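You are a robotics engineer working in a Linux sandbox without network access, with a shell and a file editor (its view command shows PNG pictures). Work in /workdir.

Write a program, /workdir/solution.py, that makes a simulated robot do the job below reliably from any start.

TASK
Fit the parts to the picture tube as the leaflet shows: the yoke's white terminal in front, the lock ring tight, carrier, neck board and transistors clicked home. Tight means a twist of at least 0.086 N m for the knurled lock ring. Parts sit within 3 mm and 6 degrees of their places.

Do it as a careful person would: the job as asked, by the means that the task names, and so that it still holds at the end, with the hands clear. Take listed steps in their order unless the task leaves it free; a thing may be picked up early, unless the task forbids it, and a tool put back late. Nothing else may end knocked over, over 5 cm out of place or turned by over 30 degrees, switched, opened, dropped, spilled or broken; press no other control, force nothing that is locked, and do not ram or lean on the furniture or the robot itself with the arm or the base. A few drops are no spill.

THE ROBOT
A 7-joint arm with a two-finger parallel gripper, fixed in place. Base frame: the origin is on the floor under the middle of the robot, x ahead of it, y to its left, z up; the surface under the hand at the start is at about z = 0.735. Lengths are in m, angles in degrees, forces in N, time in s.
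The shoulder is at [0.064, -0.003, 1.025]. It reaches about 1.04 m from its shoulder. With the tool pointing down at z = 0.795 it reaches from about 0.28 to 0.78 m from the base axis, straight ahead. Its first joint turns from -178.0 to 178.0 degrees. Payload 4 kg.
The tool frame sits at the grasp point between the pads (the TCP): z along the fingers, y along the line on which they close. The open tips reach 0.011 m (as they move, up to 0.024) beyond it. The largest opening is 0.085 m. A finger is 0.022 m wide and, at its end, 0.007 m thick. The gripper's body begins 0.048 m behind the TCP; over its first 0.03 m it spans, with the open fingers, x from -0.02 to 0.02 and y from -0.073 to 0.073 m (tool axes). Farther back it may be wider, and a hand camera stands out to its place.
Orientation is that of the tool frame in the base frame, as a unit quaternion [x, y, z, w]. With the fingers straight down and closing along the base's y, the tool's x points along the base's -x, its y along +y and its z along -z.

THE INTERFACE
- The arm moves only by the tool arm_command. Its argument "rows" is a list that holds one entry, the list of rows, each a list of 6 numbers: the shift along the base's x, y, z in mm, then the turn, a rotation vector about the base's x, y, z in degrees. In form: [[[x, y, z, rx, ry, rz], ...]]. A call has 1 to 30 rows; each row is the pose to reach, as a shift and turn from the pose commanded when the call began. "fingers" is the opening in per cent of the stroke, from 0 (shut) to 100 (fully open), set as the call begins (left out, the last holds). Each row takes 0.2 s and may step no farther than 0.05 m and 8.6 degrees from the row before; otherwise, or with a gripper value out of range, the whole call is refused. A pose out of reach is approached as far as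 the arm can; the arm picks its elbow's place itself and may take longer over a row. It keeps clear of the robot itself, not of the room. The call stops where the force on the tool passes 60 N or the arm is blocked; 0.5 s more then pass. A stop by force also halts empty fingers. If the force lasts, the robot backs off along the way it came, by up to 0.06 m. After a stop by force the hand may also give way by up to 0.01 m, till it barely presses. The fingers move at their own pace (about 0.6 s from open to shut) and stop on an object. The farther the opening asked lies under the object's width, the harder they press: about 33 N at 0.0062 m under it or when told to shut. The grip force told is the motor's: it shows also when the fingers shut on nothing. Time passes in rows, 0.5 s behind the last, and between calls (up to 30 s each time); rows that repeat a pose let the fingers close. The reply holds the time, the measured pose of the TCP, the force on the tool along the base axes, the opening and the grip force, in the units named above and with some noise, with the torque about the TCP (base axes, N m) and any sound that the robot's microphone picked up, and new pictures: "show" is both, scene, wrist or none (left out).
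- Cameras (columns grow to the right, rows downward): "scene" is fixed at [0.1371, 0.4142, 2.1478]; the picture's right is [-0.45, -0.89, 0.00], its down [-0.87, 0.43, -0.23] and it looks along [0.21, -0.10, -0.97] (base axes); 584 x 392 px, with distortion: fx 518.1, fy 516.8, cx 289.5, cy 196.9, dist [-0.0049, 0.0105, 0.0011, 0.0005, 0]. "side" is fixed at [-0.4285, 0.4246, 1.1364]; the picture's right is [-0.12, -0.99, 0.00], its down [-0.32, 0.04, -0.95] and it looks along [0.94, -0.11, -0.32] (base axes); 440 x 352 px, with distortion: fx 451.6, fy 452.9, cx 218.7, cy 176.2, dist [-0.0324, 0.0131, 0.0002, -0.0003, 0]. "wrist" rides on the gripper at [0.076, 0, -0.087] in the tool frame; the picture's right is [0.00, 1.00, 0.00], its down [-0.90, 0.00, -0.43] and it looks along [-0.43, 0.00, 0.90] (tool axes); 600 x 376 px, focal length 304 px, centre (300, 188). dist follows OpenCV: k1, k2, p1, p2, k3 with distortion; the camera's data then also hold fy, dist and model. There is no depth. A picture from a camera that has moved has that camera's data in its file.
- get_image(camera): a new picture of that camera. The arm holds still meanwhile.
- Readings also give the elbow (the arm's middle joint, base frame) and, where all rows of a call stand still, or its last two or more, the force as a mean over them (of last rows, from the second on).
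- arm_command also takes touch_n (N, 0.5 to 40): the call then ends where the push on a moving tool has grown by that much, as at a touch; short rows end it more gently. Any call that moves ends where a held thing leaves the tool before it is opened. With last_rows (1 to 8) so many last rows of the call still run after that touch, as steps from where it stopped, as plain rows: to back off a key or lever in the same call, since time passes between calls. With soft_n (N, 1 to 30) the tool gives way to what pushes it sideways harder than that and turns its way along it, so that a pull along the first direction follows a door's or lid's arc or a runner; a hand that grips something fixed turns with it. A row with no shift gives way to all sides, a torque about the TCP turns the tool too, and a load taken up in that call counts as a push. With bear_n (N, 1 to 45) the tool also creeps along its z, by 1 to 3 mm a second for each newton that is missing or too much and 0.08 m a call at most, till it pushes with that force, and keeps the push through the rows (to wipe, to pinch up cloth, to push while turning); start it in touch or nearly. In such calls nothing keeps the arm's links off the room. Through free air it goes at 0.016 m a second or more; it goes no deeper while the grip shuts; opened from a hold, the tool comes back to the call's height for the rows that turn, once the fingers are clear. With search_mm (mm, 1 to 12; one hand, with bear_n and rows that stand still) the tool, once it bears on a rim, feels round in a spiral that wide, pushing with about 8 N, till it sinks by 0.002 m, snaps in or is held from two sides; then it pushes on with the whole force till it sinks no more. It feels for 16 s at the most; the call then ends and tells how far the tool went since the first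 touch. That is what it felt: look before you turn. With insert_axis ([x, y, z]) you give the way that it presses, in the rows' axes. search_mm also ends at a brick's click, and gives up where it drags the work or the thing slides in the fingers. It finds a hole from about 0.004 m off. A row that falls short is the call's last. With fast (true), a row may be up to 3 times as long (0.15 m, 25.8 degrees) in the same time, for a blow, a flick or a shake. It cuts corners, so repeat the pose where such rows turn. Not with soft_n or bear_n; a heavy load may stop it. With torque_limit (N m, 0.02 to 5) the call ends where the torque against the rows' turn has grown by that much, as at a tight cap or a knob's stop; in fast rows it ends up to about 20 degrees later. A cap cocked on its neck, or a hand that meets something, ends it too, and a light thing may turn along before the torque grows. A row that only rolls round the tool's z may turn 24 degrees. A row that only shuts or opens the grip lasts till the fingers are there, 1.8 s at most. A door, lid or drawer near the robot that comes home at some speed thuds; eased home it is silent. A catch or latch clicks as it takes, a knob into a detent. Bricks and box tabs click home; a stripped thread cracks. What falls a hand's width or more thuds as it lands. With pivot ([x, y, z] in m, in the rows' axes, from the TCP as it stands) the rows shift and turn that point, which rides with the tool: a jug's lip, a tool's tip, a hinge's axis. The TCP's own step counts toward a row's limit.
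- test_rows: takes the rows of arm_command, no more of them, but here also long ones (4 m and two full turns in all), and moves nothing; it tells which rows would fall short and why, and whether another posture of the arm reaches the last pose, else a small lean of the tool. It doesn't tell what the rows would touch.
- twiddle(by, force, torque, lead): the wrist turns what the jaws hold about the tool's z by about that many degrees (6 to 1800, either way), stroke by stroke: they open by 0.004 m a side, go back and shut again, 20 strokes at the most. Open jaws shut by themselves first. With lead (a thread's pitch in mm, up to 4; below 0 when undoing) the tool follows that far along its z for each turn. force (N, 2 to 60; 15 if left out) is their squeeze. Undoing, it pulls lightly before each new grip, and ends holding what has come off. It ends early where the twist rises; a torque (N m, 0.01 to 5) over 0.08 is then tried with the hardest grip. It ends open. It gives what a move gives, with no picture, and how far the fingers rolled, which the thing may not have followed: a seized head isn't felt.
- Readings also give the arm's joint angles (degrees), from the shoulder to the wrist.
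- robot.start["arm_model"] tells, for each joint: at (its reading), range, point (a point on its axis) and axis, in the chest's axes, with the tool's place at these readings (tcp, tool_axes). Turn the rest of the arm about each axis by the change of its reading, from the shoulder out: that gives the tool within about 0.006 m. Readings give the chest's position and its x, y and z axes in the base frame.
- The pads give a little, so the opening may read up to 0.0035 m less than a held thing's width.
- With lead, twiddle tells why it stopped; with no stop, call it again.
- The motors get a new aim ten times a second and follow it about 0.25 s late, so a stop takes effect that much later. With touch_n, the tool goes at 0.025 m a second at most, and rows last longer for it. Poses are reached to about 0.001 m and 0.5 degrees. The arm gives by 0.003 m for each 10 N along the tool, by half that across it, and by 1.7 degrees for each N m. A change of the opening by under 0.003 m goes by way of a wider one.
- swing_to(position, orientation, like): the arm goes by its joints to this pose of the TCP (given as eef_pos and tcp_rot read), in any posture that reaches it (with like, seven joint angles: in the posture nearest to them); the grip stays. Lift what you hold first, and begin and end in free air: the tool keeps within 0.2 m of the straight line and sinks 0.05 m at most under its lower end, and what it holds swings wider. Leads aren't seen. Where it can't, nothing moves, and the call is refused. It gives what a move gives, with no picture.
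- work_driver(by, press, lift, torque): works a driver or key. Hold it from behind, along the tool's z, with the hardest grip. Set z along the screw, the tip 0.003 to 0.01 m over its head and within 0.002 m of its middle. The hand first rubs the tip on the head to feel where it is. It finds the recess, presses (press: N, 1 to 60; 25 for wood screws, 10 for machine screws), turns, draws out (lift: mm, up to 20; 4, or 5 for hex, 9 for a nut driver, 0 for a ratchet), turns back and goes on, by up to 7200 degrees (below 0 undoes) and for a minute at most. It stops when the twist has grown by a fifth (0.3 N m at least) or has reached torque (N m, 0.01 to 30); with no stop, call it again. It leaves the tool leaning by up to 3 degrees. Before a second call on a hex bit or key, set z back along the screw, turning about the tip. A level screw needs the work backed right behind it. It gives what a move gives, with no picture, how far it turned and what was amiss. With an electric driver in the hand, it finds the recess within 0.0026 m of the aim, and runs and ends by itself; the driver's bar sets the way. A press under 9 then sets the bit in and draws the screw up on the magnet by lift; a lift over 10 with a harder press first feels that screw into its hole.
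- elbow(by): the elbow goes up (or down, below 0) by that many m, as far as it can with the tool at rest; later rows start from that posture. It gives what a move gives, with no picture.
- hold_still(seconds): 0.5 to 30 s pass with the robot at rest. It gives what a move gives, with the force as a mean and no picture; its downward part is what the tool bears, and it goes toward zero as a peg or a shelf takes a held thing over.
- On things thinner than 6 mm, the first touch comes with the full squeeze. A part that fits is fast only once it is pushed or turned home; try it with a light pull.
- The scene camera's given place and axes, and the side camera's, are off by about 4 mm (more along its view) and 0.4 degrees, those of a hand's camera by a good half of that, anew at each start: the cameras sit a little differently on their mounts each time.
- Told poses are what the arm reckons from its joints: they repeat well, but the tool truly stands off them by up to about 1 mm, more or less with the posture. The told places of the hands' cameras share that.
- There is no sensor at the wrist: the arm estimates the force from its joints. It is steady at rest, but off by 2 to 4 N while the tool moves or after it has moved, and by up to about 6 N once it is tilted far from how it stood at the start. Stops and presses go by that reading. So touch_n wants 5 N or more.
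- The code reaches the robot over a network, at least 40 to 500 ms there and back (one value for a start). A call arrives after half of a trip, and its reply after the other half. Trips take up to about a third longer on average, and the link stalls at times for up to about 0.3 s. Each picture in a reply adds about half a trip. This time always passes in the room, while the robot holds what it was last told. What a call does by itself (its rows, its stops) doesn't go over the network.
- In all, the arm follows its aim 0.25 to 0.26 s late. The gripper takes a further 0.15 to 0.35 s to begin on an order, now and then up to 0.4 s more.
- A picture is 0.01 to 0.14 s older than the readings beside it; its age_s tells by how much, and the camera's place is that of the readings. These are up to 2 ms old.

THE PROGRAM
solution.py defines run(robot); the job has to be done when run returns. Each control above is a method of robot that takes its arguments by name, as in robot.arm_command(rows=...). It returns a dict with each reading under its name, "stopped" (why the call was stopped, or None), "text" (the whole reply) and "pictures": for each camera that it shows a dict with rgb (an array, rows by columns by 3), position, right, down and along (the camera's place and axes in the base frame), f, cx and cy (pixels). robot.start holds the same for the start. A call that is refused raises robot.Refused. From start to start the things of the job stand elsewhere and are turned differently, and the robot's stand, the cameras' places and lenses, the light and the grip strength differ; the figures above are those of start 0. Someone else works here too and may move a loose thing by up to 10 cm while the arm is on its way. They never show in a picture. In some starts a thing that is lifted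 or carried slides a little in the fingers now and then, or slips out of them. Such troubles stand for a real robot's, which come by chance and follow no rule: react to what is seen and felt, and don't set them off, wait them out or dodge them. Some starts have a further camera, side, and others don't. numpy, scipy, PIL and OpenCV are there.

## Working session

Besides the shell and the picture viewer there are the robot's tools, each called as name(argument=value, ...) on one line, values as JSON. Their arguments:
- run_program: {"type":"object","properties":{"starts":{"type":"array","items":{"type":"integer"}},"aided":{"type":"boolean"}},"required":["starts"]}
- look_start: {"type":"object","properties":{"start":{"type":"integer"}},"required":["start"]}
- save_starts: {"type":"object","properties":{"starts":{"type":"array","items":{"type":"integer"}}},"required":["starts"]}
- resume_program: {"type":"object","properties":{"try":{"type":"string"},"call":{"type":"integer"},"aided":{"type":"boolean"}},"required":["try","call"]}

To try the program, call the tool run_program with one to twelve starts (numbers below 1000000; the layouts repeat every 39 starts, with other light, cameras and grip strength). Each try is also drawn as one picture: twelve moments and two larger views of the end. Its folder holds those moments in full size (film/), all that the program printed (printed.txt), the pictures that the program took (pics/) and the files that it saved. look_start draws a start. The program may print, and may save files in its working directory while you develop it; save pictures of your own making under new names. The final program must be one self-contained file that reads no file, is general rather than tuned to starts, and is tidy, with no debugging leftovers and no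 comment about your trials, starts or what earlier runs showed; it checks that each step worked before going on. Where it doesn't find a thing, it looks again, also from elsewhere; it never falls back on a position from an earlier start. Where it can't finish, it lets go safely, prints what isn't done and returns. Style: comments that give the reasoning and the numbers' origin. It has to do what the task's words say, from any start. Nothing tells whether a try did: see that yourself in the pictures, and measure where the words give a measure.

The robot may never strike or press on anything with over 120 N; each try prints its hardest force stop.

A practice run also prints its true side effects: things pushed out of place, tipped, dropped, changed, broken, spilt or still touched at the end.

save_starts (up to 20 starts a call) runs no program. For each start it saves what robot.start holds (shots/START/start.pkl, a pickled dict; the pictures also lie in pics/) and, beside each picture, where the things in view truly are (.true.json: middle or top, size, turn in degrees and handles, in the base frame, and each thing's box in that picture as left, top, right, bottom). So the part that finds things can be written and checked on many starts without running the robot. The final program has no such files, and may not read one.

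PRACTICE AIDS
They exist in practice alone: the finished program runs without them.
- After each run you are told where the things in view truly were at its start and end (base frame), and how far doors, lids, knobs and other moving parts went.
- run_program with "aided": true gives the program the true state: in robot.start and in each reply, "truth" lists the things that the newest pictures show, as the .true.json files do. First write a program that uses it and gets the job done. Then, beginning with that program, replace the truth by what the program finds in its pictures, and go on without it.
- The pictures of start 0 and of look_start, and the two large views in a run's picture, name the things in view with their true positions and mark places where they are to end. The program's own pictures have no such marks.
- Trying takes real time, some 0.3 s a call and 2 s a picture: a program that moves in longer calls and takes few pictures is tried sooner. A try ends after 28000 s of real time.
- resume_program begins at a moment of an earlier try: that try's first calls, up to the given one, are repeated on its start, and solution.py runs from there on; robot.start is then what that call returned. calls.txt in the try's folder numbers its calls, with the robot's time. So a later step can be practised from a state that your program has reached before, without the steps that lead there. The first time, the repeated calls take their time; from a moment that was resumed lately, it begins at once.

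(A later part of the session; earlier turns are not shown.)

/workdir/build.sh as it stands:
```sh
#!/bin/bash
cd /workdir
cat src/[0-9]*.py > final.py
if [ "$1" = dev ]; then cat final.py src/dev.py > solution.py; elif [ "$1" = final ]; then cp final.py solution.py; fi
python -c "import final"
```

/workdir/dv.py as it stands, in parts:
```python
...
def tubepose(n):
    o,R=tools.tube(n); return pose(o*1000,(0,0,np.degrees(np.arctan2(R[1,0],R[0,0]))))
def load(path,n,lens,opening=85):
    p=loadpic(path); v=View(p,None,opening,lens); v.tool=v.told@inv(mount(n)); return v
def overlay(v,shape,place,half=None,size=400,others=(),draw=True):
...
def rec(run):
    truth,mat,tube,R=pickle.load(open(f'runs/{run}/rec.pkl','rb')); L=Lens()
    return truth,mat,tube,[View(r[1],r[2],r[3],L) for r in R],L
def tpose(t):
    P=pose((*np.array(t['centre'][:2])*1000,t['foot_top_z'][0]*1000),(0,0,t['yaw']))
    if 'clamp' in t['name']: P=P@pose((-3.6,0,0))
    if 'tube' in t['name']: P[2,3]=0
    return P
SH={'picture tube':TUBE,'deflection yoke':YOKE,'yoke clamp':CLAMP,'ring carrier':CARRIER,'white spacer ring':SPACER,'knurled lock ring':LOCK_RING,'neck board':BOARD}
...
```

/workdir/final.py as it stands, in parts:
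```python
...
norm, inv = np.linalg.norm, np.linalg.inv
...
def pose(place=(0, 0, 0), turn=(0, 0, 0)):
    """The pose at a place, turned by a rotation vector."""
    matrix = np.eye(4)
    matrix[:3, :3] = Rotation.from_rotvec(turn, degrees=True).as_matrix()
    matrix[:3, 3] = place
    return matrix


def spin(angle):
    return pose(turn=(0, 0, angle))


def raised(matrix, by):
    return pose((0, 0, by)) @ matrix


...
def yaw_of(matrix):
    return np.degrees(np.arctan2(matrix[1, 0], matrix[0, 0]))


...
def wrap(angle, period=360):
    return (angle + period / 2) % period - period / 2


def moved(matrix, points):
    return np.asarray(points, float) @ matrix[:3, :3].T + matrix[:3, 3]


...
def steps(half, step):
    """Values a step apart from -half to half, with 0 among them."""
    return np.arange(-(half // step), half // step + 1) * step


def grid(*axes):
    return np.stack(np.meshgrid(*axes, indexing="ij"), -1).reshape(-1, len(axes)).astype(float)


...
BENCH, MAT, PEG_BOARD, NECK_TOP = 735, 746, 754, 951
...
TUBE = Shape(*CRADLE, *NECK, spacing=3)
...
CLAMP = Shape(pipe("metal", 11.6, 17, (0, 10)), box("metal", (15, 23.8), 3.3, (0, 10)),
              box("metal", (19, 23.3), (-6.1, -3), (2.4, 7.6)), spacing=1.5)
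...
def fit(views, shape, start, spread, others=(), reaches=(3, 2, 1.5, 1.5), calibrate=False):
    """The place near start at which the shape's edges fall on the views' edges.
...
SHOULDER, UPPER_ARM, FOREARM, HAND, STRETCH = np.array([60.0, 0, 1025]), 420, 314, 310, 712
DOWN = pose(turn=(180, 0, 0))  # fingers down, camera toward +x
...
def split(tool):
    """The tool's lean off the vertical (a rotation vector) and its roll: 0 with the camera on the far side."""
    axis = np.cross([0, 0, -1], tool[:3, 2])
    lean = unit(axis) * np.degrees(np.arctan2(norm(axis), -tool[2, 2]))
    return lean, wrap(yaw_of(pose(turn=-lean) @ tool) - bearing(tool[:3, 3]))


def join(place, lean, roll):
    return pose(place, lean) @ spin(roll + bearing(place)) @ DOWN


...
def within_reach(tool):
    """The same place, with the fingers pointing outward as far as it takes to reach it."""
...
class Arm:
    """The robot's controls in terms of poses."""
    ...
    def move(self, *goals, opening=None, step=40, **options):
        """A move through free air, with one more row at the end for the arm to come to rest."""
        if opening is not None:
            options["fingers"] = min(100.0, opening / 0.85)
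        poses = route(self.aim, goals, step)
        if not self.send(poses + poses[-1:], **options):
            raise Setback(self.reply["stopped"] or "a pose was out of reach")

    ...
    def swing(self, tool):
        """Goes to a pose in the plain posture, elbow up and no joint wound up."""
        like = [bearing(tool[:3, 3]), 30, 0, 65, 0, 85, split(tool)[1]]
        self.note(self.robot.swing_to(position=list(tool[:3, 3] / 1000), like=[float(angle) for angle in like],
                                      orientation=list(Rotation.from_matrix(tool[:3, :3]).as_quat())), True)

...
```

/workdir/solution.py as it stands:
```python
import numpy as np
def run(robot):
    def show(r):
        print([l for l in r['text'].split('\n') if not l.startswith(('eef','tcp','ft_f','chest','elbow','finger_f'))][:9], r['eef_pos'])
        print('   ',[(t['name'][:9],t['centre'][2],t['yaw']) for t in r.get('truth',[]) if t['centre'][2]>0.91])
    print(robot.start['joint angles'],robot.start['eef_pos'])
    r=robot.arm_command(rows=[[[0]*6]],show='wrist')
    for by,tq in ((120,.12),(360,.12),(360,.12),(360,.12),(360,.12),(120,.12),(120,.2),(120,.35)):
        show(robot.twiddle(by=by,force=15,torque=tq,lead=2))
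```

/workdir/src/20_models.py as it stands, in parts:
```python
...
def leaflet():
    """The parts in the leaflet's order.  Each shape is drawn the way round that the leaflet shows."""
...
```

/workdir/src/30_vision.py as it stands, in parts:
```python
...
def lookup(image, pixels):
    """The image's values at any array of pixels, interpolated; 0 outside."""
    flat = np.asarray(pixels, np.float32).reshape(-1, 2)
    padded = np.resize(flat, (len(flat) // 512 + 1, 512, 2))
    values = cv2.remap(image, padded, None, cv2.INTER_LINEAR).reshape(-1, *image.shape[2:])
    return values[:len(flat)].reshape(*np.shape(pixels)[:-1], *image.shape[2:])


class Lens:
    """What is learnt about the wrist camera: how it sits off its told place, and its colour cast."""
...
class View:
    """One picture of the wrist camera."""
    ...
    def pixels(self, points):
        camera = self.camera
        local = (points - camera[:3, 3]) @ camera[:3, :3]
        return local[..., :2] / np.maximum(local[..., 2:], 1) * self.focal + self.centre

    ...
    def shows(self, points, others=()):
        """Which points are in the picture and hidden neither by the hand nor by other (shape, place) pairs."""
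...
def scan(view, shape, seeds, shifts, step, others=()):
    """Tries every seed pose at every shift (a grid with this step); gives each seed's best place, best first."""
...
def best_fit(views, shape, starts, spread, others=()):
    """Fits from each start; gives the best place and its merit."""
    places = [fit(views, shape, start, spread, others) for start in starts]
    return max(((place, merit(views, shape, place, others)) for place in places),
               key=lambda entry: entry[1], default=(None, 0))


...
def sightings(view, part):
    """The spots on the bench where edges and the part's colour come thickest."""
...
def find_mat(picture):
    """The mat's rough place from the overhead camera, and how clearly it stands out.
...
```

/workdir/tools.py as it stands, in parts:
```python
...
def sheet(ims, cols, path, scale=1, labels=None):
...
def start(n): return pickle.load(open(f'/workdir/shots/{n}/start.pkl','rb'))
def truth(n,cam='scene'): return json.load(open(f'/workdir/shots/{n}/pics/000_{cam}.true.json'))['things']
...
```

View /workdir/tmp/a.png

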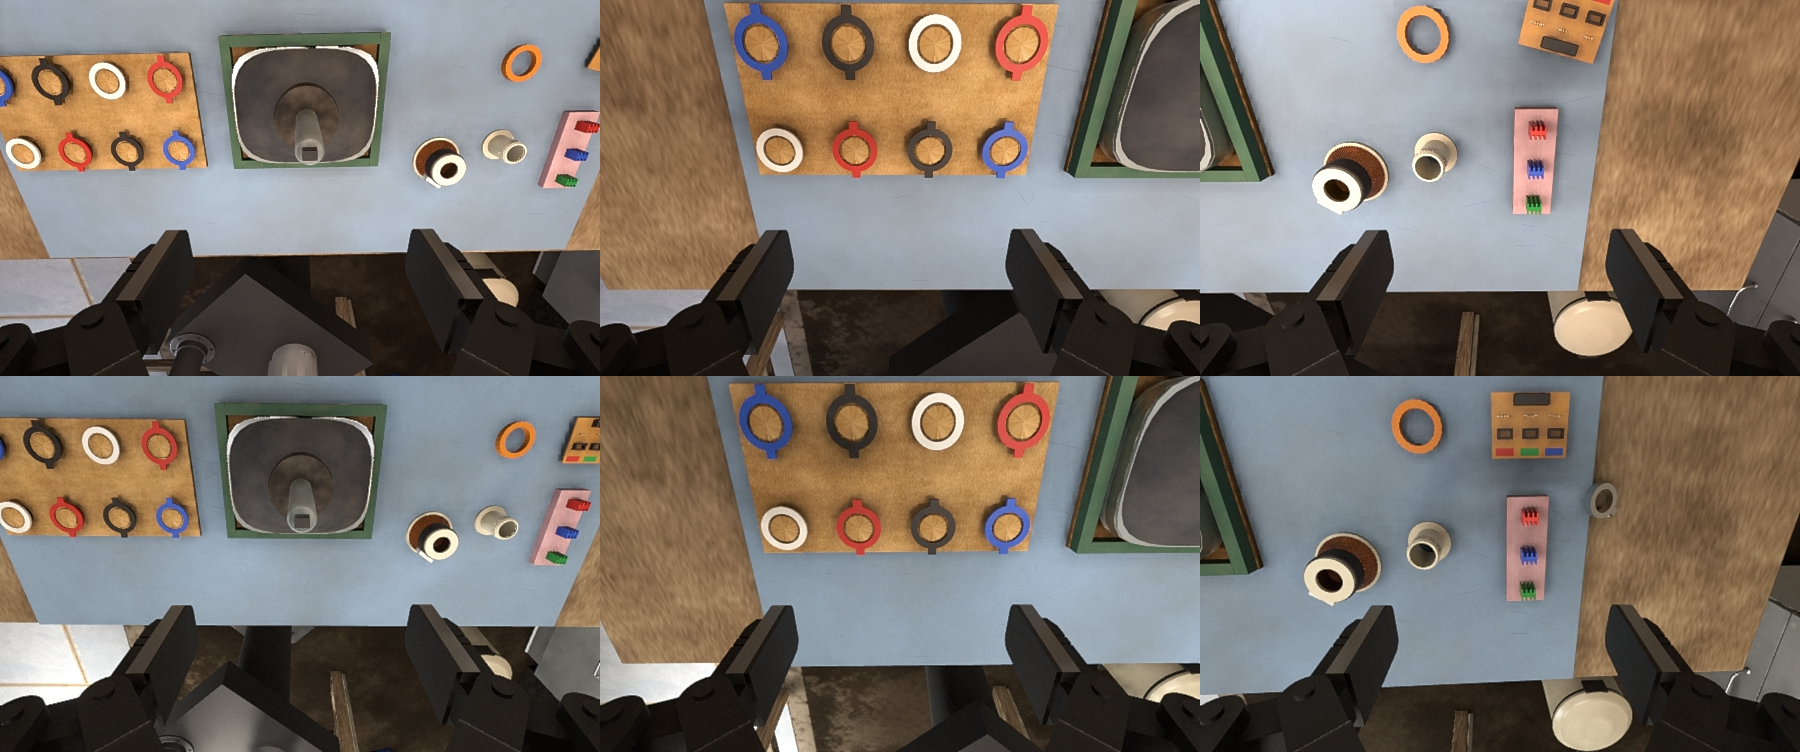

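```bash
cd /workdir; cat > t7.py <<'E'
from dv import *
for n in range(39):
    T=tubepose(n); th={}
    for cam in ('scene','side','wrist'):
        try:
            for t in tools.truth(n,cam): th.setdefault(t['name'],t)
        except Exception: pass
    c=th.get('yoke clamp'); s=moved(inv(T),SHOULDER)
    if c:
        q=moved(inv(T),np.array(c['centre'])*1000); print(n,'sh',s[:2].round(),'clamp',q.round(),round(wrap(c['yaw']-yaw_of(T))),c['tilt'],'r',round(norm((q-s)[:2])),end=' | ')
    else: print(n,'none',end=' | ')
    b=th.get('neck board'); 
    if b: q=moved(inv(T),np.array(b['centre'])*1000); print('board',q[:2].round(),round(norm((q-s)[:2])))
    else: print()
E
python t7.py
```

```text
0 sh [ -72. -509.] clamp [209.  93. 751.] -162 0 r 664 | board [365.  48.] 708
1 sh [ -52. -508.] clamp [210.  66. 751.] -87 0 r 631 | board [365.  47.] 694
2 sh [ -27. -515.] clamp [165.  91. 751.] 93 0 r 635 | board [366.  45.] 683
3 sh [ -50. -508.] clamp [ 329. -175.  751.] 171 0 r 505 | board [366.  66.] 709
4 sh [  72. -564.] clamp [437. -34. 748.] -134 26 r 644 | board [349.  43.] 667
5 sh [  28. -564.] clamp [176.  54. 751.] -13 0 r 636 | board [366.  46.] 697
6 sh [ -27. -515.] clamp [257. 140. 749.] -149 32 r 714 | board [385.  56.] 704
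7 sh [ -28. -614.] clamp [208.  30. 751.] 133 0 r 686 | board [347.  67.] 778
8 sh [ -70. -447.] clamp [171.  75. 751.] -146 0 r 575 | board [349.  64.] 661
9 sh [ -28. -565.] clamp [148.  50. 751.] 98 0 r 640 | board [365.  45.] 726
10 sh [ -20. -447.] clamp [ 433. -114.  750.] 128 35 r 562 | board [365.  45.] 625
11 sh [ -16. -556.] clamp [ 357. -200.  751.] 90 0 r 516 | board [365.  45.] 712
12 sh [  23. -564.] clamp [ 397. -165.  751.] 152 0 r 547 | board [365.  45.] 699
13 sh [ -77. -565.] clamp [144.  96. 751.] 96 0 r 697 | board [366.  45.] 753
14 sh [ -91. -606.] clamp [199.  92. 751.] -124 0 r 756 | board [365.  47.] 796
15 sh [ -57. -610.] clamp [491.  51. 740.] 94 0 r 858 | board [365.  42.] 776
16 sh [ -77. -614.] clamp [442. -80. 747.] 8 22 r 745 | board [365.  45.] 794
17 sh [ -59. -606.] clamp [166.  88. 751.] 142 0 r 731 | board [373.  44.] 781
18 sh [ -65. -605.] clamp [144.  71. 751.] 63 0 r 708 | board [379.  59.] 799
19 sh [ -71. -612.] clamp [366. 113. 751.] -135 0 r 847 | board [365.  45.] 789
20 sh [ -27. -506.] clamp [157.  72. 751.] -91 0 r 607 | board [378.  64.] 700
21 sh [ -77. -565.] clamp [426. -14. 751.] 164 0 r 746 | board [366.  45.] 753
22 sh [  23. -615.] clamp [199.  86. 751.] -107 0 r 723 | board [366.  45.] 744
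23 sh [ -70. -447.] clamp [270. 134. 751.] 130 0 r 673 | board [367.  58.] 668
24 sh [ -78. -515.] clamp [180.  86. 751.] -156 0 r 653 | board [365.  45.] 714
25 sh [  23. -515.] clamp [379. 117. 751.] -20 0 r 726 | board [366.  45.] 656
26 sh [ -20. -447.] clamp [184.  81. 751.] 72 0 r 566 | board [383.  58.] 646
27 sh [ -28. -614.] clamp [  -1. -130.  751.] -81 0 r 485 | board [365.  45.] 768
28 sh [ -62. -610.] clamp [441. -22. 747.] -38 24 r 773 | board [365.  47.] 783
29 sh [  73. -514.] clamp [465.  59. 740.] -148 0 r 694 | board [365.  45.] 631
30 sh [ -95. -556.] clamp [340. 114. 751.] 132 0 r 799 | board [365.  48.] 759
31 sh [ -20. -447.] clamp [ 366. -162.  751.] 148 0 r 480 | board [365.  45.] 625
32 sh [ -45. -603.] clamp [288. 126. 751.] 177 0 r 801 | board [365.  44.] 766
33 sh [-112. -510.] clamp [331. 113. 751.] -14 0 r 765 | board [366.  42.] 730
34 sh [ -78. -515.] clamp [440. -44. 746.] -48 27 r 700 | board [365.  45.] 714
35 sh [  23. -564.] clamp [423. 107. 751.] -102 0 r 782 | board [365.  45.] 699
36 sh [-127. -515.] clamp [383. 115. 751.] 97 0 r 810 | board [366.  45.] 745
37 sh [  22. -614.] clamp [163.  57. 751.] 6 0 r 686 | board [365.  45.] 744
38 sh [ -28. -565.] clamp [ 381. -168.  751.] 14 0 r 570 | board [366.  45.] 725
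```

```bash
cd /workdir; cat > src/50_job.py <<'E'


# --------------------------------------------------------------------------------------------- job

HIGH = 1030  # at this height of the TCP a held part clears the finished tube (981) by 13 or more
FLAT = [3, 3, 0.01, 0.01, 0.01, 3]  # the spread of a thing that stands on a known level


class Job:
    def __init__(self, robot):
        self.robot, self.arm, self.parts = robot, Arm(robot), leaflet()

    def over(self, x, y, z, heading=90, lean=0):
        """A pose of the tool in the tube's frame; a lean points the fingers toward the camera's side."""
        return self.tube @ pose((x, y, z), (0, 0, heading)) @ pose(turn=(0, -lean, 0)) @ DOWN

    def begin(self):
        arm = self.arm
        self.mat, contrast = find_mat(self.robot.start["pictures"]["scene"])
        self.tube = self.mat @ pose((0, 55, 0))
        arm.move(raised(arm.aim, max(0, 1050 - arm.aim[2, 3])), opening=85)
        arm.swing(within_reach(self.over(0, 0, 1070)))
        view = arm.view()
        bare = moved(self.mat, grid(steps(120, 10), np.arange(-150, -60, 10), [MAT]))
        arm.lens.mat_colour = np.median(lookup(view.rgb, view.pixels(bare)), 0)
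        seeds = [self.tube @ spin(yaw) for yaw in steps(6, 2)]
        self.tube, score = best_fit([view], TUBE, scan(view, TUBE, seeds, grid(steps(45, 3), steps(45, 3), [0]), 3)[:3], FLAT)
        views = [view]
        for tool in [self.over(0, 0, 1000, heading) for heading in (0, 90, 180)] + [self.over(0, -70, 1010)]:
            arm.move(tool, look=True)
            views.append(arm.view())
        self.tube = fit(views, TUBE, self.tube, [5, 5, 0.01, 0.01, 0.01, 2], (), (10, 8, 6, 4, 3, 2, 1.5, 1.5), True)
        for x, y in ((-270, -90), (0, -200), (260, -170), (300, -20)):
            arm.move(self.over(x, y - 31, 1015, 90, 25.5), look=True)
            arm.view()


def run(robot):
    Job(robot).begin()
E
cat > src/dev.py <<'E'


# ===== development only =====
import pickle, sys
REC=[]
_view=Arm.view
def view(self):
    v=_view(self)
    REC.append((sys._getframe(1).f_code.co_name,self.reply['pictures']['wrist'],self.tool,self.opening,self.reply.get('truth'),self.lens.offset.copy(),self.lens.mat_colour.copy()))
    return v
Arm.view=view
def run(robot):
    job=Job(robot)
    try: job.begin()
    finally: pickle.dump((robot.start.get('truth'),job.mat,job.tube,REC),open('rec.pkl','wb'))
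E
./build.sh dev
```

```text
(no output)
```

run_program(starts=[4,10,19,23,27,29,32,36,11,13], aided=true)

```text
start 4: the program ran to its end; ended at 42 s after 11 calls; force stops 0; side effects: none; picture: runs/013_start4/film.png
truly, at the start (base frame, m): picture tube middle [0.408, 0.45, 0.848], turned -45.0 degrees; deflection yoke middle [0.482, 0.263, 0.769], turned -80.0 degrees; yoke clamp middle [0.693, 0.117, 0.748], turned -179.0 degrees; black magnet ring middle [0.214, 0.694, 0.765], turned -45.0 degrees; black magnet ring middle [0.199, 0.581, 0.765], turned -45.0 degrees; white spacer ring middle [0.1, 0.68, 0.765], turned -45.0 degrees; red magnet ring middle [0.313, 0.595, 0.765], turned -45.0 degrees; red magnet ring middle [0.15, 0.631, 0.765], turned -45.0 degrees; white spacer ring middle [0.263, 0.645, 0.765], turned -45.0 degrees; blue magnet ring middle [0.249, 0.532, 0.765], turned -45.0 degrees; blue magnet ring middle [0.164, 0.744, 0.765], turned -45.0 degrees; ring carrier middle [0.555, 0.218, 0.767], turned -45.0 degrees; knurled lock ring middle [0.605, 0.293, 0.751], turned 134.0 degrees; neck board middle [0.685, 0.234, 0.757], turned 92.0 degrees; red gun transistor middle [0.643, 0.17, 0.765], turned -45.0 degrees; green gun transistor middle [0.59, 0.116, 0.765], turned -45.0 degrees
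truly, at the end (base frame, m): picture tube middle [0.408, 0.45, 0.848], turned -45.0 degrees; deflection yoke middle [0.482, 0.263, 0.769], turned -80.0 degrees; yoke clamp middle [0.693, 0.117, 0.748], turned -179.0 degrees; black magnet ring middle [0.214, 0.694, 0.765], turned -45.0 degrees; black magnet ring middle [0.199, 0.581, 0.765], turned -45.0 degrees; white spacer ring middle [0.1, 0.68, 0.765], turned -45.0 degrees; red magnet ring middle [0.313, 0.595, 0.765], turned -45.0 degrees; red magnet ring middle [0.15, 0.631, 0.765], turned -45.0 degrees; white spacer ring middle [0.263, 0.645, 0.765], turned -45.0 degrees; blue magnet ring middle [0.249, 0.532, 0.765], turned -45.0 degrees; blue magnet ring middle [0.164, 0.744, 0.765], turned -45.0 degrees; ring carrier middle [0.555, 0.218, 0.767], turned -45.0 degrees; knurled lock ring middle [0.605, 0.293, 0.751], turned 134.0 degrees; neck board middle [0.685, 0.234, 0.757], turned 92.0 degrees; red gun transistor middle [0.643, 0.17, 0.765], turned -45.0 degrees; green gun transistor middle [0.59, 0.116, 0.765], turned -45.0 degrees

start 10: the program ran to its end; ended at 42 s after 11 calls; force stops 0; side effects: none; picture: runs/013_start10/film.png
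truly, at the start (base frame, m): picture tube middle [0.507, -0.02, 0.848], turned -90.0 degrees; deflection yoke middle [0.427, -0.205, 0.769], turned -125.0 degrees; yoke clamp middle [0.393, -0.453, 0.75], turned 38.0 degrees; black magnet ring middle [0.542, 0.29, 0.765], turned -90.0 degrees; black magnet ring middle [0.452, 0.22, 0.765], turned -90.0 degrees; white spacer ring middle [0.452, 0.36, 0.765], turned -90.0 degrees; red magnet ring middle [0.542, 0.15, 0.765], turned -90.0 degrees; red magnet ring middle [0.452, 0.29, 0.765], turned -90.0 degrees; white spacer ring middle [0.542, 0.22, 0.765], turned -90.0 degrees; blue magnet ring middle [0.452, 0.15, 0.765], turned -90.0 degrees; blue magnet ring middle [0.542, 0.36, 0.765], turned -90.0 degrees; ring carrier middle [0.447, -0.288, 0.767], turned -90.0 degrees; knurled lock ring middle [0.565, -0.285, 0.751], turned 172.0 degrees; neck board middle [0.552, -0.385, 0.757], turned -90.0 degrees; red gun transistor middle [0.475, -0.385, 0.765], turned -90.0 degrees; green gun transistor middle [0.399, -0.385, 0.765], turned -90.0 degrees
truly, at the end (base frame, m): picture tube middle [0.507, -0.02, 0.848], turned -90.0 degrees; deflection yoke middle [0.427, -0.205, 0.769], turned -125.0 degrees; yoke clamp middle [0.393, -0.453, 0.75], turned 38.0 degrees; black magnet ring middle [0.542, 0.29, 0.765], turned -90.0 degrees; black magnet ring middle [0.452, 0.22, 0.765], turned -90.0 degrees; white spacer ring middle [0.452, 0.36, 0.765], turned -90.0 degrees; red magnet ring middle [0.542, 0.15, 0.765], turned -90.0 degrees; red magnet ring middle [0.452, 0.29, 0.765], turned -90.0 degrees; white spacer ring middle [0.542, 0.22, 0.765], turned -90.0 degrees; blue magnet ring middle [0.452, 0.15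, 0.765], turned -90.0 degrees; blue magnet ring middle [0.542, 0.36, 0.765], turned -90.0 degrees; ring carrier middle [0.447, -0.288, 0.767], turned -90.0 degrees; knurled lock ring middle [0.565, -0.285, 0.751], turned 172.0 degrees; neck board middle [0.552, -0.385, 0.757], turned -90.0 degrees; red gun transistor middle [0.475, -0.385, 0.765], turned -90.0 degrees; green gun transistor middle [0.399, -0.385, 0.765], turned -90.0 degrees

start 19: the program ran to its end; ended at 42 s after 11 calls; force stops 0; side effects: none; picture: runs/013_start19/film.png
truly, at the start (base frame, m): picture tube middle [0.543, 0.383, 0.848], turned -45.0 degrees; deflection yoke middle [0.618, 0.196, 0.769], turned -80.0 degrees; yoke clamp middle [0.882, 0.204, 0.751], turned -180.0 degrees; black magnet ring middle [0.348, 0.626, 0.765], turned -45.0 degrees; black magnet ring middle [0.334, 0.513, 0.765], turned -45.0 degrees; white spacer ring middle [0.235, 0.612, 0.765], turned -45.0 degrees; red magnet ring middle [0.447, 0.528, 0.765], turned -45.0 degrees; red magnet ring middle [0.285, 0.563, 0.765], turned -45.0 degrees; white spacer ring middle [0.398, 0.577, 0.765], turned -45.0 degrees; blue magnet ring middle [0.384, 0.464, 0.765], turned -45.0 degrees; blue magnet ring middle [0.298, 0.676, 0.765], turned -45.0 degrees; ring carrier middle [0.691, 0.151, 0.767], turned -45.0 degrees; knurled lock ring middle [0.765, 0.226, 0.751], turned -45.0 degrees; neck board middle [0.833, 0.157, 0.757], turned -45.0 degrees; red gun transistor middle [0.779, 0.103, 0.765], turned -45.0 degrees; green gun transistor middle [0.726, 0.049, 0.765], turned -45.0 degrees
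truly, at the end (base frame, m): picture tube middle [0.543, 0.383, 0.848], turned -45.0 degrees; deflection yoke middle [0.618, 0.196, 0.769], turned -80.0 degrees; yoke clamp middle [0.882, 0.204, 0.751], turned -180.0 degrees; black magnet ring middle [0.348, 0.626, 0.765], turned -45.0 degrees; black magnet ring middle [0.334, 0.513, 0.765], turned -45.0 degrees; white spacer ring middle [0.235, 0.612, 0.765], turned -45.0 degrees; red magnet ring middle [0.447, 0.528, 0.765], turned -45.0 degrees; red magnet ring middle [0.285, 0.563, 0.765], turned -45.0 degrees; white spacer ring middle [0.398, 0.577, 0.765], turned -45.0 degrees; blue magnet ring middle [0.384, 0.464, 0.765], turned -45.0 degrees; blue magnet ring middle [0.298, 0.676, 0.765], turned -45.0 degrees; ring carrier middle [0.691, 0.151, 0.767], turned -45.0 degrees; knurled lock ring middle [0.765, 0.226, 0.751], turned -45.0 degrees; neck board middle [0.833, 0.157, 0.757], turned -45.0 degrees; red gun transistor middle [0.779, 0.103, 0.765], turned -45.0 degrees; green gun transistor middle [0.726, 0.049, 0.765], turned -45.0 degrees

start 23: the program ran to its end; ended at 41 s after 11 calls; force stops 0; side effects: none; picture: runs/013_start23/film.png
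truly, at the start (base frame, m): picture tube middle [0.507, -0.07, 0.848], turned -90.0 degrees; deflection yoke middle [0.427, -0.255, 0.769], turned -125.0 degrees; yoke clamp middle [0.641, -0.34, 0.751], turned 40.0 degrees; black magnet ring middle [0.542, 0.24, 0.765], turned -90.0 degrees; black magnet ring middle [0.452, 0.17, 0.765], turned -90.0 degrees; white spacer ring middle [0.452, 0.31, 0.765], turned -90.0 degrees; red magnet ring middle [0.542, 0.1, 0.765], turned -90.0 degrees; red magnet ring middle [0.452, 0.24, 0.765], turned -90.0 degrees; white spacer ring middle [0.542, 0.17, 0.765], turned -90.0 degrees; blue magnet ring middle [0.452, 0.1, 0.765], turned -90.0 degrees; blue magnet ring middle [0.542, 0.31, 0.765], turned -90.0 degrees; ring carrier middle [0.447, -0.338, 0.767], turned -90.0 degrees; knurled lock ring middle [0.552, -0.338, 0.751], turned -90.0 degrees; neck board middle [0.565, -0.437, 0.757], turned -79.0 degrees; red gun transistor middle [0.475, -0.435, 0.765], turned -90.0 degrees; green gun transistor middle [0.399, -0.435, 0.765], turned -90.0 degrees
truly, at the end (base frame, m): picture tube middle [0.507, -0.07, 0.848], turned -90.0 degrees; deflection yoke middle [0.427, -0.255, 0.769], turned -125.0 degrees; yoke clamp middle [0.641, -0.34, 0.751], turned 40.0 degrees; black magnet ring middle [0.542, 0.24, 0.765], turned -90.0 degrees; black magnet ring middle [0.452, 0.17, 0.765], turned -90.0 degrees; white spacer ring middle [0.452, 0.31, 0.765], turned -90.0 degrees; red magnet ring middle [0.542, 0.1, 0.765], turned -90.0 degrees; red magnet ring middle [0.452, 0.24, 0.765], turned -90.0 degrees; white spacer ring middle [0.542, 0.17, 0.765], turned -90.0 degrees; blue magnet ring middle [0.452, 0.1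, 0.765], turned -90.0 degrees; blue magnet ring middle [0.542, 0.31, 0.765], turned -90.0 degrees; ring carrier middle [0.447, -0.338, 0.767], turned -90.0 degrees; knurled lock ring middle [0.552, -0.338, 0.751], turned -90.0 degrees; neck board middle [0.565, -0.437, 0.757], turned -79.0 degrees; red gun transistor middle [0.475, -0.435, 0.765], turned -90.0 degrees; green gun transistor middle [0.399, -0.435, 0.765], turned -90.0 degrees

start 27: the program ran to its end; ended at 42 s after 11 calls; force stops 0; side effects: none; picture: runs/013_start27/film.png
truly, at the start (base frame, m): picture tube middle [0.514, 0.415, 0.848], turned -45.0 degrees; deflection yoke middle [0.588, 0.228, 0.769], turned -80.0 degrees; yoke clamp middle [0.421, 0.324, 0.751], turned -126.0 degrees; black magnet ring middle [0.32, 0.659, 0.765], turned -45.0 degrees; black magnet ring middle [0.305, 0.546, 0.765], turned -45.0 degrees; white spacer ring middle [0.206, 0.645, 0.765], turned -45.0 degrees; red magnet ring middle [0.419, 0.56, 0.765], turned -45.0 degrees; red magnet ring middle [0.256, 0.595, 0.765], turned -45.0 degrees; white spacer ring middle [0.369, 0.61, 0.765], turned -45.0 degrees; blue magnet ring middle [0.355, 0.496, 0.765], turned -45.0 degrees; blue magnet ring middle [0.27, 0.709, 0.765], turned -45.0 degrees; ring carrier middle [0.661, 0.183, 0.767], turned -45.0 degrees; knurled lock ring middle [0.735, 0.257, 0.751], turned -45.0 degrees; neck board middle [0.804, 0.189, 0.757], turned -45.0 degrees; red gun transistor middle [0.75, 0.134, 0.765], turned -45.0 degrees; green gun transistor middle [0.696, 0.081, 0.765], turned -45.0 degrees
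truly, at the end (base frame, m): picture tube middle [0.514, 0.415, 0.848], turned -45.0 degrees; deflection yoke middle [0.588, 0.228, 0.769], turned -80.0 degrees; yoke clamp middle [0.421, 0.324, 0.751], turned -126.0 degrees; black magnet ring middle [0.32, 0.659, 0.765], turned -45.0 degrees; black magnet ring middle [0.305, 0.546, 0.765], turned -45.0 degrees; white spacer ring middle [0.206, 0.645, 0.765], turned -45.0 degrees; red magnet ring middle [0.419, 0.56, 0.765], turned -45.0 degrees; red magnet ring middle [0.256, 0.595, 0.765], turned -45.0 degrees; white spacer ring middle [0.369, 0.61, 0.765], turned -45.0 degrees; blue magnet ring middle [0.355, 0.496, 0.765], turned -45.0 degrees; blue magnet ring middle [0.27, 0.709, 0.765], turned -45.0 degrees; ring carrier middle [0.661, 0.183, 0.767], turned -45.0 degrees; knurled lock ring middle [0.735, 0.257, 0.751], turned -45.0 degrees; neck board middle [0.804, 0.189, 0.757], turned -45.0 degrees; red gun transistor middle [0.75, 0.134, 0.765], turned -45.0 degrees; green gun transistor middle [0.696, 0.081, 0.765], turned -45.0 degrees

start 29: the program ran to its end; ended at 40 s after 11 calls; force stops 0; side effects: none; picture: runs/013_start29/film.png
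truly, at the start (base frame, m): picture tube middle [0.372, 0.415, 0.848], turned -45.0 degrees; deflection yoke middle [0.447, 0.228, 0.769], turned -80.0 degrees; yoke clamp middle [0.742, 0.128, 0.74], turned 167.0 degrees; black magnet ring middle [0.178, 0.659, 0.765], turned -45.0 degrees; black magnet ring middle [0.164, 0.546, 0.765], turned -45.0 degrees; white spacer ring middle [0.065, 0.645, 0.765], turned -45.0 degrees; red magnet ring middle [0.277, 0.56, 0.765], turned -45.0 degrees; red magnet ring middle [0.114, 0.595, 0.765], turned -45.0 degrees; white spacer ring middle [0.227, 0.61, 0.765], turned -45.0 degrees; blue magnet ring middle [0.213, 0.496, 0.765], turned -45.0 degrees; blue magnet ring middle [0.128, 0.709, 0.765], turned -45.0 degrees; ring carrier middle [0.52, 0.183, 0.767], turned -45.0 degrees; knurled lock ring middle [0.594, 0.258, 0.751], turned -45.0 degrees; neck board middle [0.662, 0.189, 0.757], turned -45.0 degrees; red gun transistor middle [0.608, 0.135, 0.765], turned -45.0 degrees; green gun transistor middle [0.554, 0.081, 0.765], turned -45.0 degrees
truly, at the end (base frame, m): picture tube middle [0.372, 0.415, 0.848], turned -45.0 degrees; deflection yoke middle [0.447, 0.228, 0.769], turned -80.0 degrees; yoke clamp middle [0.742, 0.128, 0.74], turned 167.0 degrees; black magnet ring middle [0.178, 0.659, 0.765], turned -45.0 degrees; black magnet ring middle [0.164, 0.546, 0.765], turned -45.0 degrees; white spacer ring middle [0.065, 0.645, 0.765], turned -45.0 degrees; red magnet ring middle [0.277, 0.56, 0.765], turned -45.0 degrees; red magnet ring middle [0.114, 0.595, 0.765], turned -45.0 degrees; white spacer ring middle [0.227, 0.61, 0.765], turned -45.0 degrees; blue magnet ring middle [0.213, 0.496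, 0.765], turned -45.0 degrees; blue magnet ring middle [0.128, 0.709, 0.765], turned -45.0 degrees; ring carrier middle [0.52, 0.183, 0.767], turned -45.0 degrees; knurled lock ring middle [0.594, 0.258, 0.751], turned -45.0 degrees; neck board middle [0.662, 0.189, 0.757], turned -45.0 degrees; red gun transistor middle [0.608, 0.135, 0.765], turned -45.0 degrees; green gun transistor middle [0.554, 0.081, 0.765], turned -45.0 degrees

start 32: the program ran to its end; ended at 39 s after 11 calls; force stops 0; side effects: none; picture: runs/013_start32/film.png
truly, at the start (base frame, m): picture tube middle [0.518, 0.395, 0.848], turned -45.0 degrees; deflection yoke middle [0.592, 0.208, 0.769], turned -80.0 degrees; yoke clamp middle [0.811, 0.28, 0.751], turned 132.0 degrees; black magnet ring middle [0.324, 0.639, 0.765], turned -45.0 degrees; black magnet ring middle [0.309, 0.526, 0.765], turned -45.0 degrees; white spacer ring middle [0.211, 0.625, 0.765], turned -45.0 degrees; red magnet ring middle [0.423, 0.54, 0.765], turned -45.0 degrees; red magnet ring middle [0.26, 0.576, 0.765], turned -45.0 degrees; white spacer ring middle [0.373, 0.59, 0.765], turned -45.0 degrees; blue magnet ring middle [0.359, 0.477, 0.765], turned -45.0 degrees; blue magnet ring middle [0.274, 0.689, 0.765], turned -45.0 degrees; ring carrier middle [0.664, 0.163, 0.767], turned -45.0 degrees; knurled lock ring middle [0.739, 0.237, 0.751], turned -45.0 degrees; neck board middle [0.807, 0.168, 0.757], turned -45.0 degrees; red gun transistor middle [0.753, 0.114, 0.765], turned -45.0 degrees; green gun transistor middle [0.699, 0.06, 0.765], turned -45.0 degrees
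truly, at the end (base frame, m): picture tube middle [0.518, 0.395, 0.848], turned -45.0 degrees; deflection yoke middle [0.592, 0.208, 0.769], turned -80.0 degrees; yoke clamp middle [0.811, 0.28, 0.751], turned 132.0 degrees; black magnet ring middle [0.324, 0.639, 0.765], turned -45.0 degrees; black magnet ring middle [0.309, 0.526, 0.765], turned -45.0 degrees; white spacer ring middle [0.211, 0.625, 0.765], turned -45.0 degrees; red magnet ring middle [0.423, 0.54, 0.765], turned -45.0 degrees; red magnet ring middle [0.26, 0.576, 0.765], turned -45.0 degrees; white spacer ring middle [0.373, 0.59, 0.765], turned -45.0 degrees; blue magnet ring middle [0.359, 0.477, 0.765], turned -45.0 degrees; blue magnet ring middle [0.274, 0.689, 0.765], turned -45.0 degrees; ring carrier middle [0.664, 0.163, 0.767], turned -45.0 degrees; knurled lock ring middle [0.739, 0.237, 0.751], turned -45.0 degrees; neck board middle [0.807, 0.168, 0.757], turned -45.0 degrees; red gun transistor middle [0.753, 0.114, 0.765], turned -45.0 degrees; green gun transistor middle [0.699, 0.06, 0.765], turned -45.0 degrees

start 36: the program ran to its end; ended at 38 s after 11 calls; force stops 0; side effects: none; picture: runs/013_start36/film.png
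truly, at the start (base frame, m): picture tube middle [0.514, 0.274, 0.848], turned -45.0 degrees; deflection yoke middle [0.588, 0.086, 0.769], turned -80.0 degrees; yoke clamp middle [0.866, 0.084, 0.751], turned 52.0 degrees; black magnet ring middle [0.32, 0.518, 0.765], turned -45.0 degrees; black magnet ring middle [0.305, 0.404, 0.765], turned -45.0 degrees; white spacer ring middle [0.206, 0.503, 0.765], turned -45.0 degrees; red magnet ring middle [0.419, 0.419, 0.765], turned -45.0 degrees; red magnet ring middle [0.256, 0.454, 0.765], turned -45.0 degrees; white spacer ring middle [0.369, 0.468, 0.765], turned -45.0 degrees; blue magnet ring middle [0.355, 0.355, 0.765], turned -45.0 degrees; blue magnet ring middle [0.27, 0.567, 0.765], turned -45.0 degrees; ring carrier middle [0.661, 0.042, 0.767], turned -45.0 degrees; knurled lock ring middle [0.735, 0.116, 0.751], turned -45.0 degrees; neck board middle [0.804, 0.047, 0.757], turned -45.0 degrees; red gun transistor middle [0.75, -0.007, 0.765], turned -45.0 degrees; green gun transistor middle [0.696, -0.061, 0.765], turned -45.0 degrees
truly, at the end (base frame, m): picture tube middle [0.514, 0.274, 0.848], turned -45.0 degrees; deflection yoke middle [0.588, 0.086, 0.769], turned -80.0 degrees; yoke clamp middle [0.866, 0.084, 0.751], turned 52.0 degrees; black magnet ring middle [0.32, 0.518, 0.765], turned -45.0 degrees; black magnet ring middle [0.305, 0.404, 0.765], turned -45.0 degrees; white spacer ring middle [0.206, 0.503, 0.765], turned -45.0 degrees; red magnet ring middle [0.419, 0.419, 0.765], turned -45.0 degrees; red magnet ring middle [0.256, 0.454, 0.765], turned -45.0 degrees; white spacer ring middle [0.369, 0.468, 0.765], turned -45.0 degrees; blue magnet ring middle [0.355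, 0.355, 0.765], turned -45.0 degrees; blue magnet ring middle [0.27, 0.567, 0.765], turned -45.0 degrees; ring carrier middle [0.661, 0.042, 0.767], turned -45.0 degrees; knurled lock ring middle [0.735, 0.116, 0.751], turned -45.0 degrees; neck board middle [0.804, 0.047, 0.757], turned -45.0 degrees; red gun transistor middle [0.75, -0.007, 0.765], turned -45.0 degrees; green gun transistor middle [0.696, -0.061, 0.765], turned -45.0 degrees

start 11: the program ran to its end; ended at 39 s after 11 calls; force stops 0; side effects: none; picture: runs/013_start11/film.png
truly, at the start (base frame, m): picture tube middle [0.465, 0.382, 0.848], turned -45.0 degrees; deflection yoke middle [0.539, 0.195, 0.769], turned -80.0 degrees; yoke clamp middle [0.576, -0.012, 0.751], turned 45.0 degrees; black magnet ring middle [0.27, 0.626, 0.765], turned -45.0 degrees; black magnet ring middle [0.256, 0.513, 0.765], turned -45.0 degrees; white spacer ring middle [0.157, 0.611, 0.765], turned -45.0 degrees; red magnet ring middle [0.369, 0.527, 0.765], turned -45.0 degrees; red magnet ring middle [0.207, 0.562, 0.765], turned -45.0 degrees; white spacer ring middle [0.32, 0.576, 0.765], turned -45.0 degrees; blue magnet ring middle [0.306, 0.463, 0.765], turned -45.0 degrees; blue magnet ring middle [0.221, 0.675, 0.765], turned -45.0 degrees; ring carrier middle [0.612, 0.15, 0.767], turned -45.0 degrees; knurled lock ring middle [0.686, 0.225, 0.751], turned -45.0 degrees; neck board middle [0.755, 0.156, 0.757], turned -45.0 degrees; red gun transistor middle [0.701, 0.102, 0.765], turned -45.0 degrees; green gun transistor middle [0.647, 0.048, 0.765], turned -45.0 degrees
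truly, at the end (base frame, m): picture tube middle [0.465, 0.382, 0.848], turned -45.0 degrees; deflection yoke middle [0.539, 0.195, 0.769], turned -80.0 degrees; yoke clamp middle [0.576, -0.012, 0.751], turned 45.0 degrees; black magnet ring middle [0.27, 0.626, 0.765], turned -45.0 degrees; black magnet ring middle [0.256, 0.513, 0.765], turned -45.0 degrees; white spacer ring middle [0.157, 0.611, 0.765], turned -45.0 degrees; red magnet ring middle [0.369, 0.527, 0.765], turned -45.0 degrees; red magnet ring middle [0.207, 0.562, 0.765], turned -45.0 degrees; white spacer ring middle [0.32, 0.576, 0.765], turned -45.0 degrees; blue magnet ring middle [0.306, 0.463, 0.765], turned -45.0 degrees; blue magnet ring middle [0.221, 0.675, 0.765], turned -45.0 degrees; ring carrier middle [0.612, 0.15, 0.767], turned -45.0 degrees; knurled lock ring middle [0.686, 0.225, 0.751], turned -45.0 degrees; neck board middle [0.755, 0.156, 0.757], turned -45.0 degrees; red gun transistor middle [0.701, 0.102, 0.765], turned -45.0 degrees; green gun transistor middle [0.647, 0.048, 0.765], turned -45.0 degrees

start 13: the program ran to its end; ended at 38 s after 11 calls; force stops 0; side effects: none; picture: runs/013_start13/film.png
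truly, at the start (base frame, m): picture tube middle [0.514, 0.345, 0.848], turned -45.0 degrees; deflection yoke middle [0.588, 0.157, 0.769], turned -80.0 degrees; yoke clamp middle [0.684, 0.311, 0.751], turned 51.0 degrees; black magnet ring middle [0.319, 0.588, 0.765], turned -45.0 degrees; black magnet ring middle [0.305, 0.475, 0.765], turned -45.0 degrees; white spacer ring middle [0.206, 0.574, 0.765], turned -45.0 degrees; red magnet ring middle [0.418, 0.489, 0.765], turned -45.0 degrees; red magnet ring middle [0.256, 0.525, 0.765], turned -45.0 degrees; white spacer ring middle [0.369, 0.539, 0.765], turned -45.0 degrees; blue magnet ring middle [0.355, 0.426, 0.765], turned -45.0 degrees; blue magnet ring middle [0.27, 0.638, 0.765], turned -45.0 degrees; ring carrier middle [0.661, 0.113, 0.767], turned -45.0 degrees; knurled lock ring middle [0.728, 0.18, 0.751], turned -112.0 degrees; neck board middle [0.804, 0.118, 0.757], turned -45.0 degrees; red gun transistor middle [0.75, 0.064, 0.765], turned -45.0 degrees; green gun transistor middle [0.696, 0.01, 0.765], turned -45.0 degrees
truly, at the end (base frame, m): picture tube middle [0.514, 0.345, 0.848], turned -45.0 degrees; deflection yoke middle [0.588, 0.157, 0.769], turned -80.0 degrees; yoke clamp middle [0.684, 0.311, 0.751], turned 51.0 degrees; black magnet ring middle [0.319, 0.588, 0.765], turned -45.0 degrees; black magnet ring middle [0.305, 0.475, 0.765], turned -45.0 degrees; white spacer ring middle [0.206, 0.574, 0.765], turned -45.0 degrees; red magnet ring middle [0.418, 0.489, 0.765], turned -45.0 degrees; red magnet ring middle [0.256, 0.525, 0.765], turned -45.0 degrees; white spacer ring middle [0.369, 0.539, 0.765], turned -45.0 degrees; blue magnet ring middle [0.355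, 0.426, 0.765], turned -45.0 degrees; blue magnet ring middle [0.27, 0.638, 0.765], turned -45.0 degrees; ring carrier middle [0.661, 0.113, 0.767], turned -45.0 degrees; knurled lock ring middle [0.728, 0.18, 0.751], turned -112.0 degrees; neck board middle [0.804, 0.118, 0.757], turned -45.0 degrees; red gun transistor middle [0.75, 0.064, 0.765], turned -45.0 degrees; green gun transistor middle [0.696, 0.01, 0.765], turned -45.0 degrees
```

```bash
cd /workdir; cat >> dv.py <<'E'
def rec2(run):
    truth,mat,tube,R=pickle.load(open(f'runs/{run}/rec.pkl','rb'))[:4]; V=[]
    for r in R:
        L=Lens(); L.offset,L.mat_colour=r[5],r[6]; v=View(r[1],r[2],r[3],L); v.tag=r[0]; v.truth=r[4]; V.append(v)
    return truth,mat,tube,V
E
cat > t7.py <<'E'
from dv import *
ims=[]
for n in (32,10):
    truth,mat,tube,V=rec2(f'013_start{n}')
    ims+=[V[5].rgb,V[7].rgb,V[8].rgb]
sheet(ims,3,'tmp/a.png')
E
python t7.py
```

```text
(no output)
```

View /workdir/tmp/a.png

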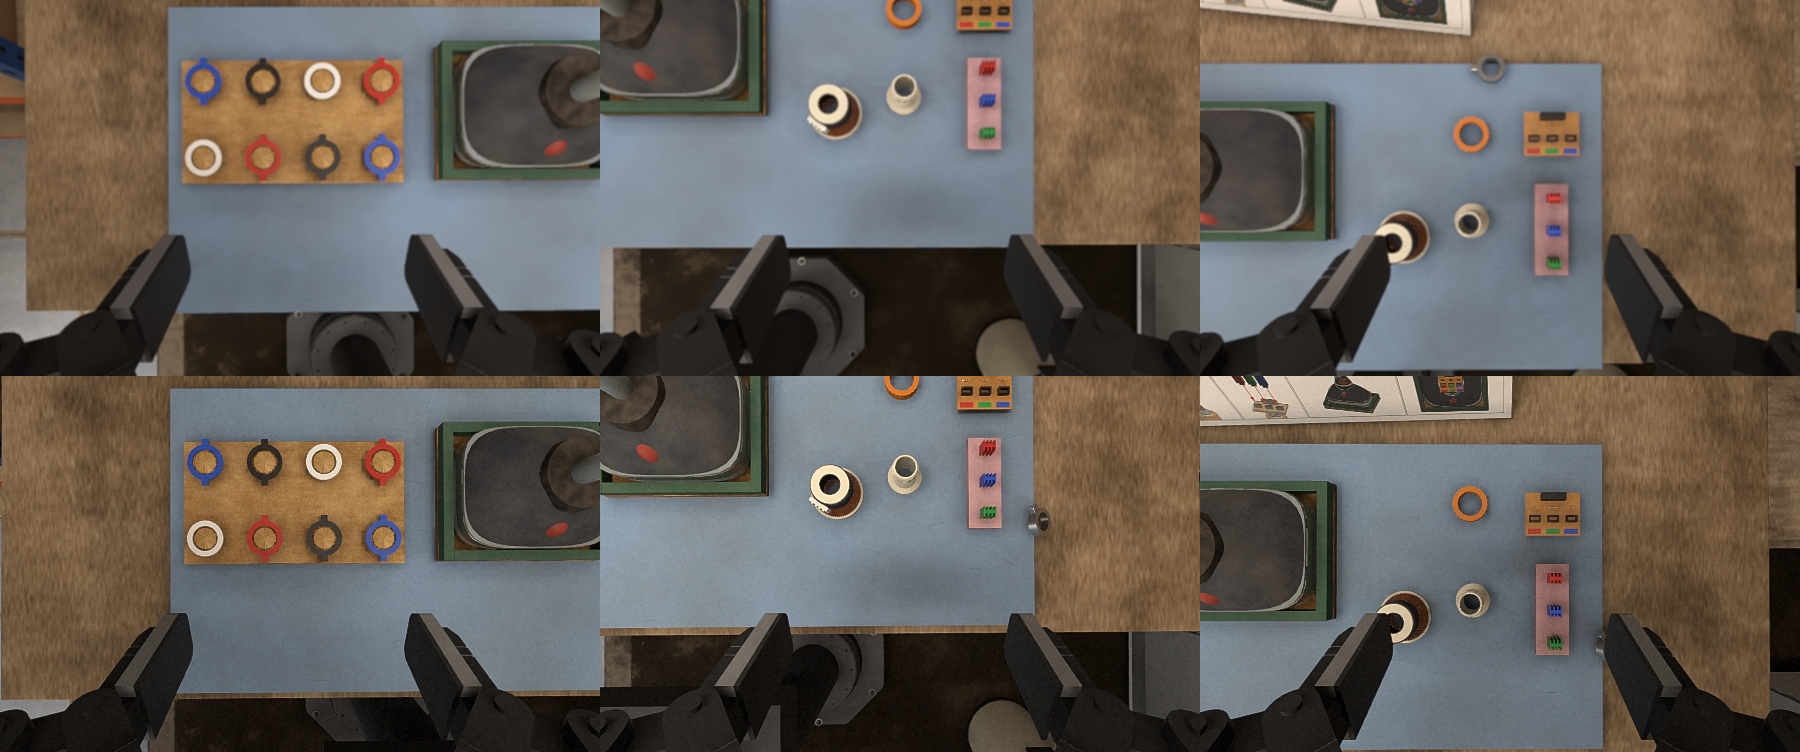

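```bash
cd /workdir; cat > t8.py <<'E'
from dv import *
parts=leaflet(); kinds={p.shape:p for p in parts}.values()
ims=[]
for n in (4,10,19,23,27,29,32,36,11,13):
    truth,mat,tube,V=rec2(f'013_start{n}'); TF=tpose(truth[0]); out=[]
    for t in truth[1:]:
        part=[p for p in kinds if SH[t['name']].solids[0].colour==p.shape.solids[0].colour and np.allclose(SH[t['name']].high,p.shape.high)][0]
        P=tube@inv(TF)@tpose(t); c=moved(P,part.shape.middle); r=[]
        for v in V[5:]:
            px=v.pixels(c)
            if not v.shows(c[None])[0]: continue
            S=sightings(v,part); q=moved(inv(tube),S); ok=(q[:,1]>-245)&(q[:,1]<165)&~((abs(q[:,0])<112)&(abs(q[:,1])<95)); S=S[ok]
            d=norm(S-c,axis=1) if len(S) else np.array([999])
            r.append(f'{d.argmin()}:{d.min():.0f}')
            if part.name=='clamp': ims.append(overlay(v,CLAMP,P,40,160,draw=False))
        if part.name in('clamp','black magnet ring') or any(int(x.split(':')[0])>2 or int(x.split(':')[1])>22 for x in r): out.append(part.name[:7]+' '+','.join(r))
    print(n,*out,sep=' | ')
sheet(ims,8,'tmp/a.png')
E
python t8.py
```

```text
4 | yoke 4:10,4:25,8:25 | clamp 3:15,4:15 | black m 2:12 | black m 1:12,2:16 | lock ri 1:10,9:9 | neck bo 1:36,1:33
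10 | yoke 2:28,0:24,5:24 | clamp 2:15 | black m 3:13 | black m 0:12,1:14 | carrier 1:10,0:5,3:1 | lock ri 1:13,3:10 | neck bo 0:35,6:33
19 | yoke 4:12,2:24,4:22 | clamp 2:2 | black m 1:10 | black m 0:14,2:13 | lock ri 1:22,3:8 | neck bo 1:36,5:38
23 | yoke 3:12,5:24,6:24 | clamp 2:2 | black m 3:13 | black m 1:13,1:15 | lock ri 1:12,4:8 | neck bo 8:30
27 | yoke 4:10,2:23,10:24 | clamp 0:1,2:0,2:0,3:5 | black m 2:12 | black m 1:11,2:15 | carrier 0:10,0:6,4:3 | lock ri 1:12,3:11 | neck bo 1:36,9:34
29 | yoke 6:8,1:24,3:23 | clamp 2:27,3:17 | black m 3:14 | black m 1:10,2:16 | lock ri 1:12,3:10 | neck bo 1:37,4:34
32 | yoke 8:9,1:24,3:24 | clamp 2:4 | black m 3:14 | black m 1:11,2:15 | blue ma 3:16,0:16 | lock ri 1:12,3:9 | neck bo 1:36,4:32
36 | yoke 3:27,1:23,2:23 | clamp 2:0 | black m 3:13 | black m 1:12,1:14 | blue ma 3:11,0:13 | neck bo 1:34,4:34
11 | yoke 7:12,10:24 | clamp 3:1,2:5,2:2 | black m 3:13 | black m 1:12,1:15 | blue ma 3:14 | lock ri 1:21,7:9 | neck bo 2:35,8:33
13 | yoke 4:9,7:23 | clamp 2:3 | black m 2:13 | black m 1:11,0:13 | lock ri 1:24,2:11 | neck bo 1:35,6:32
```

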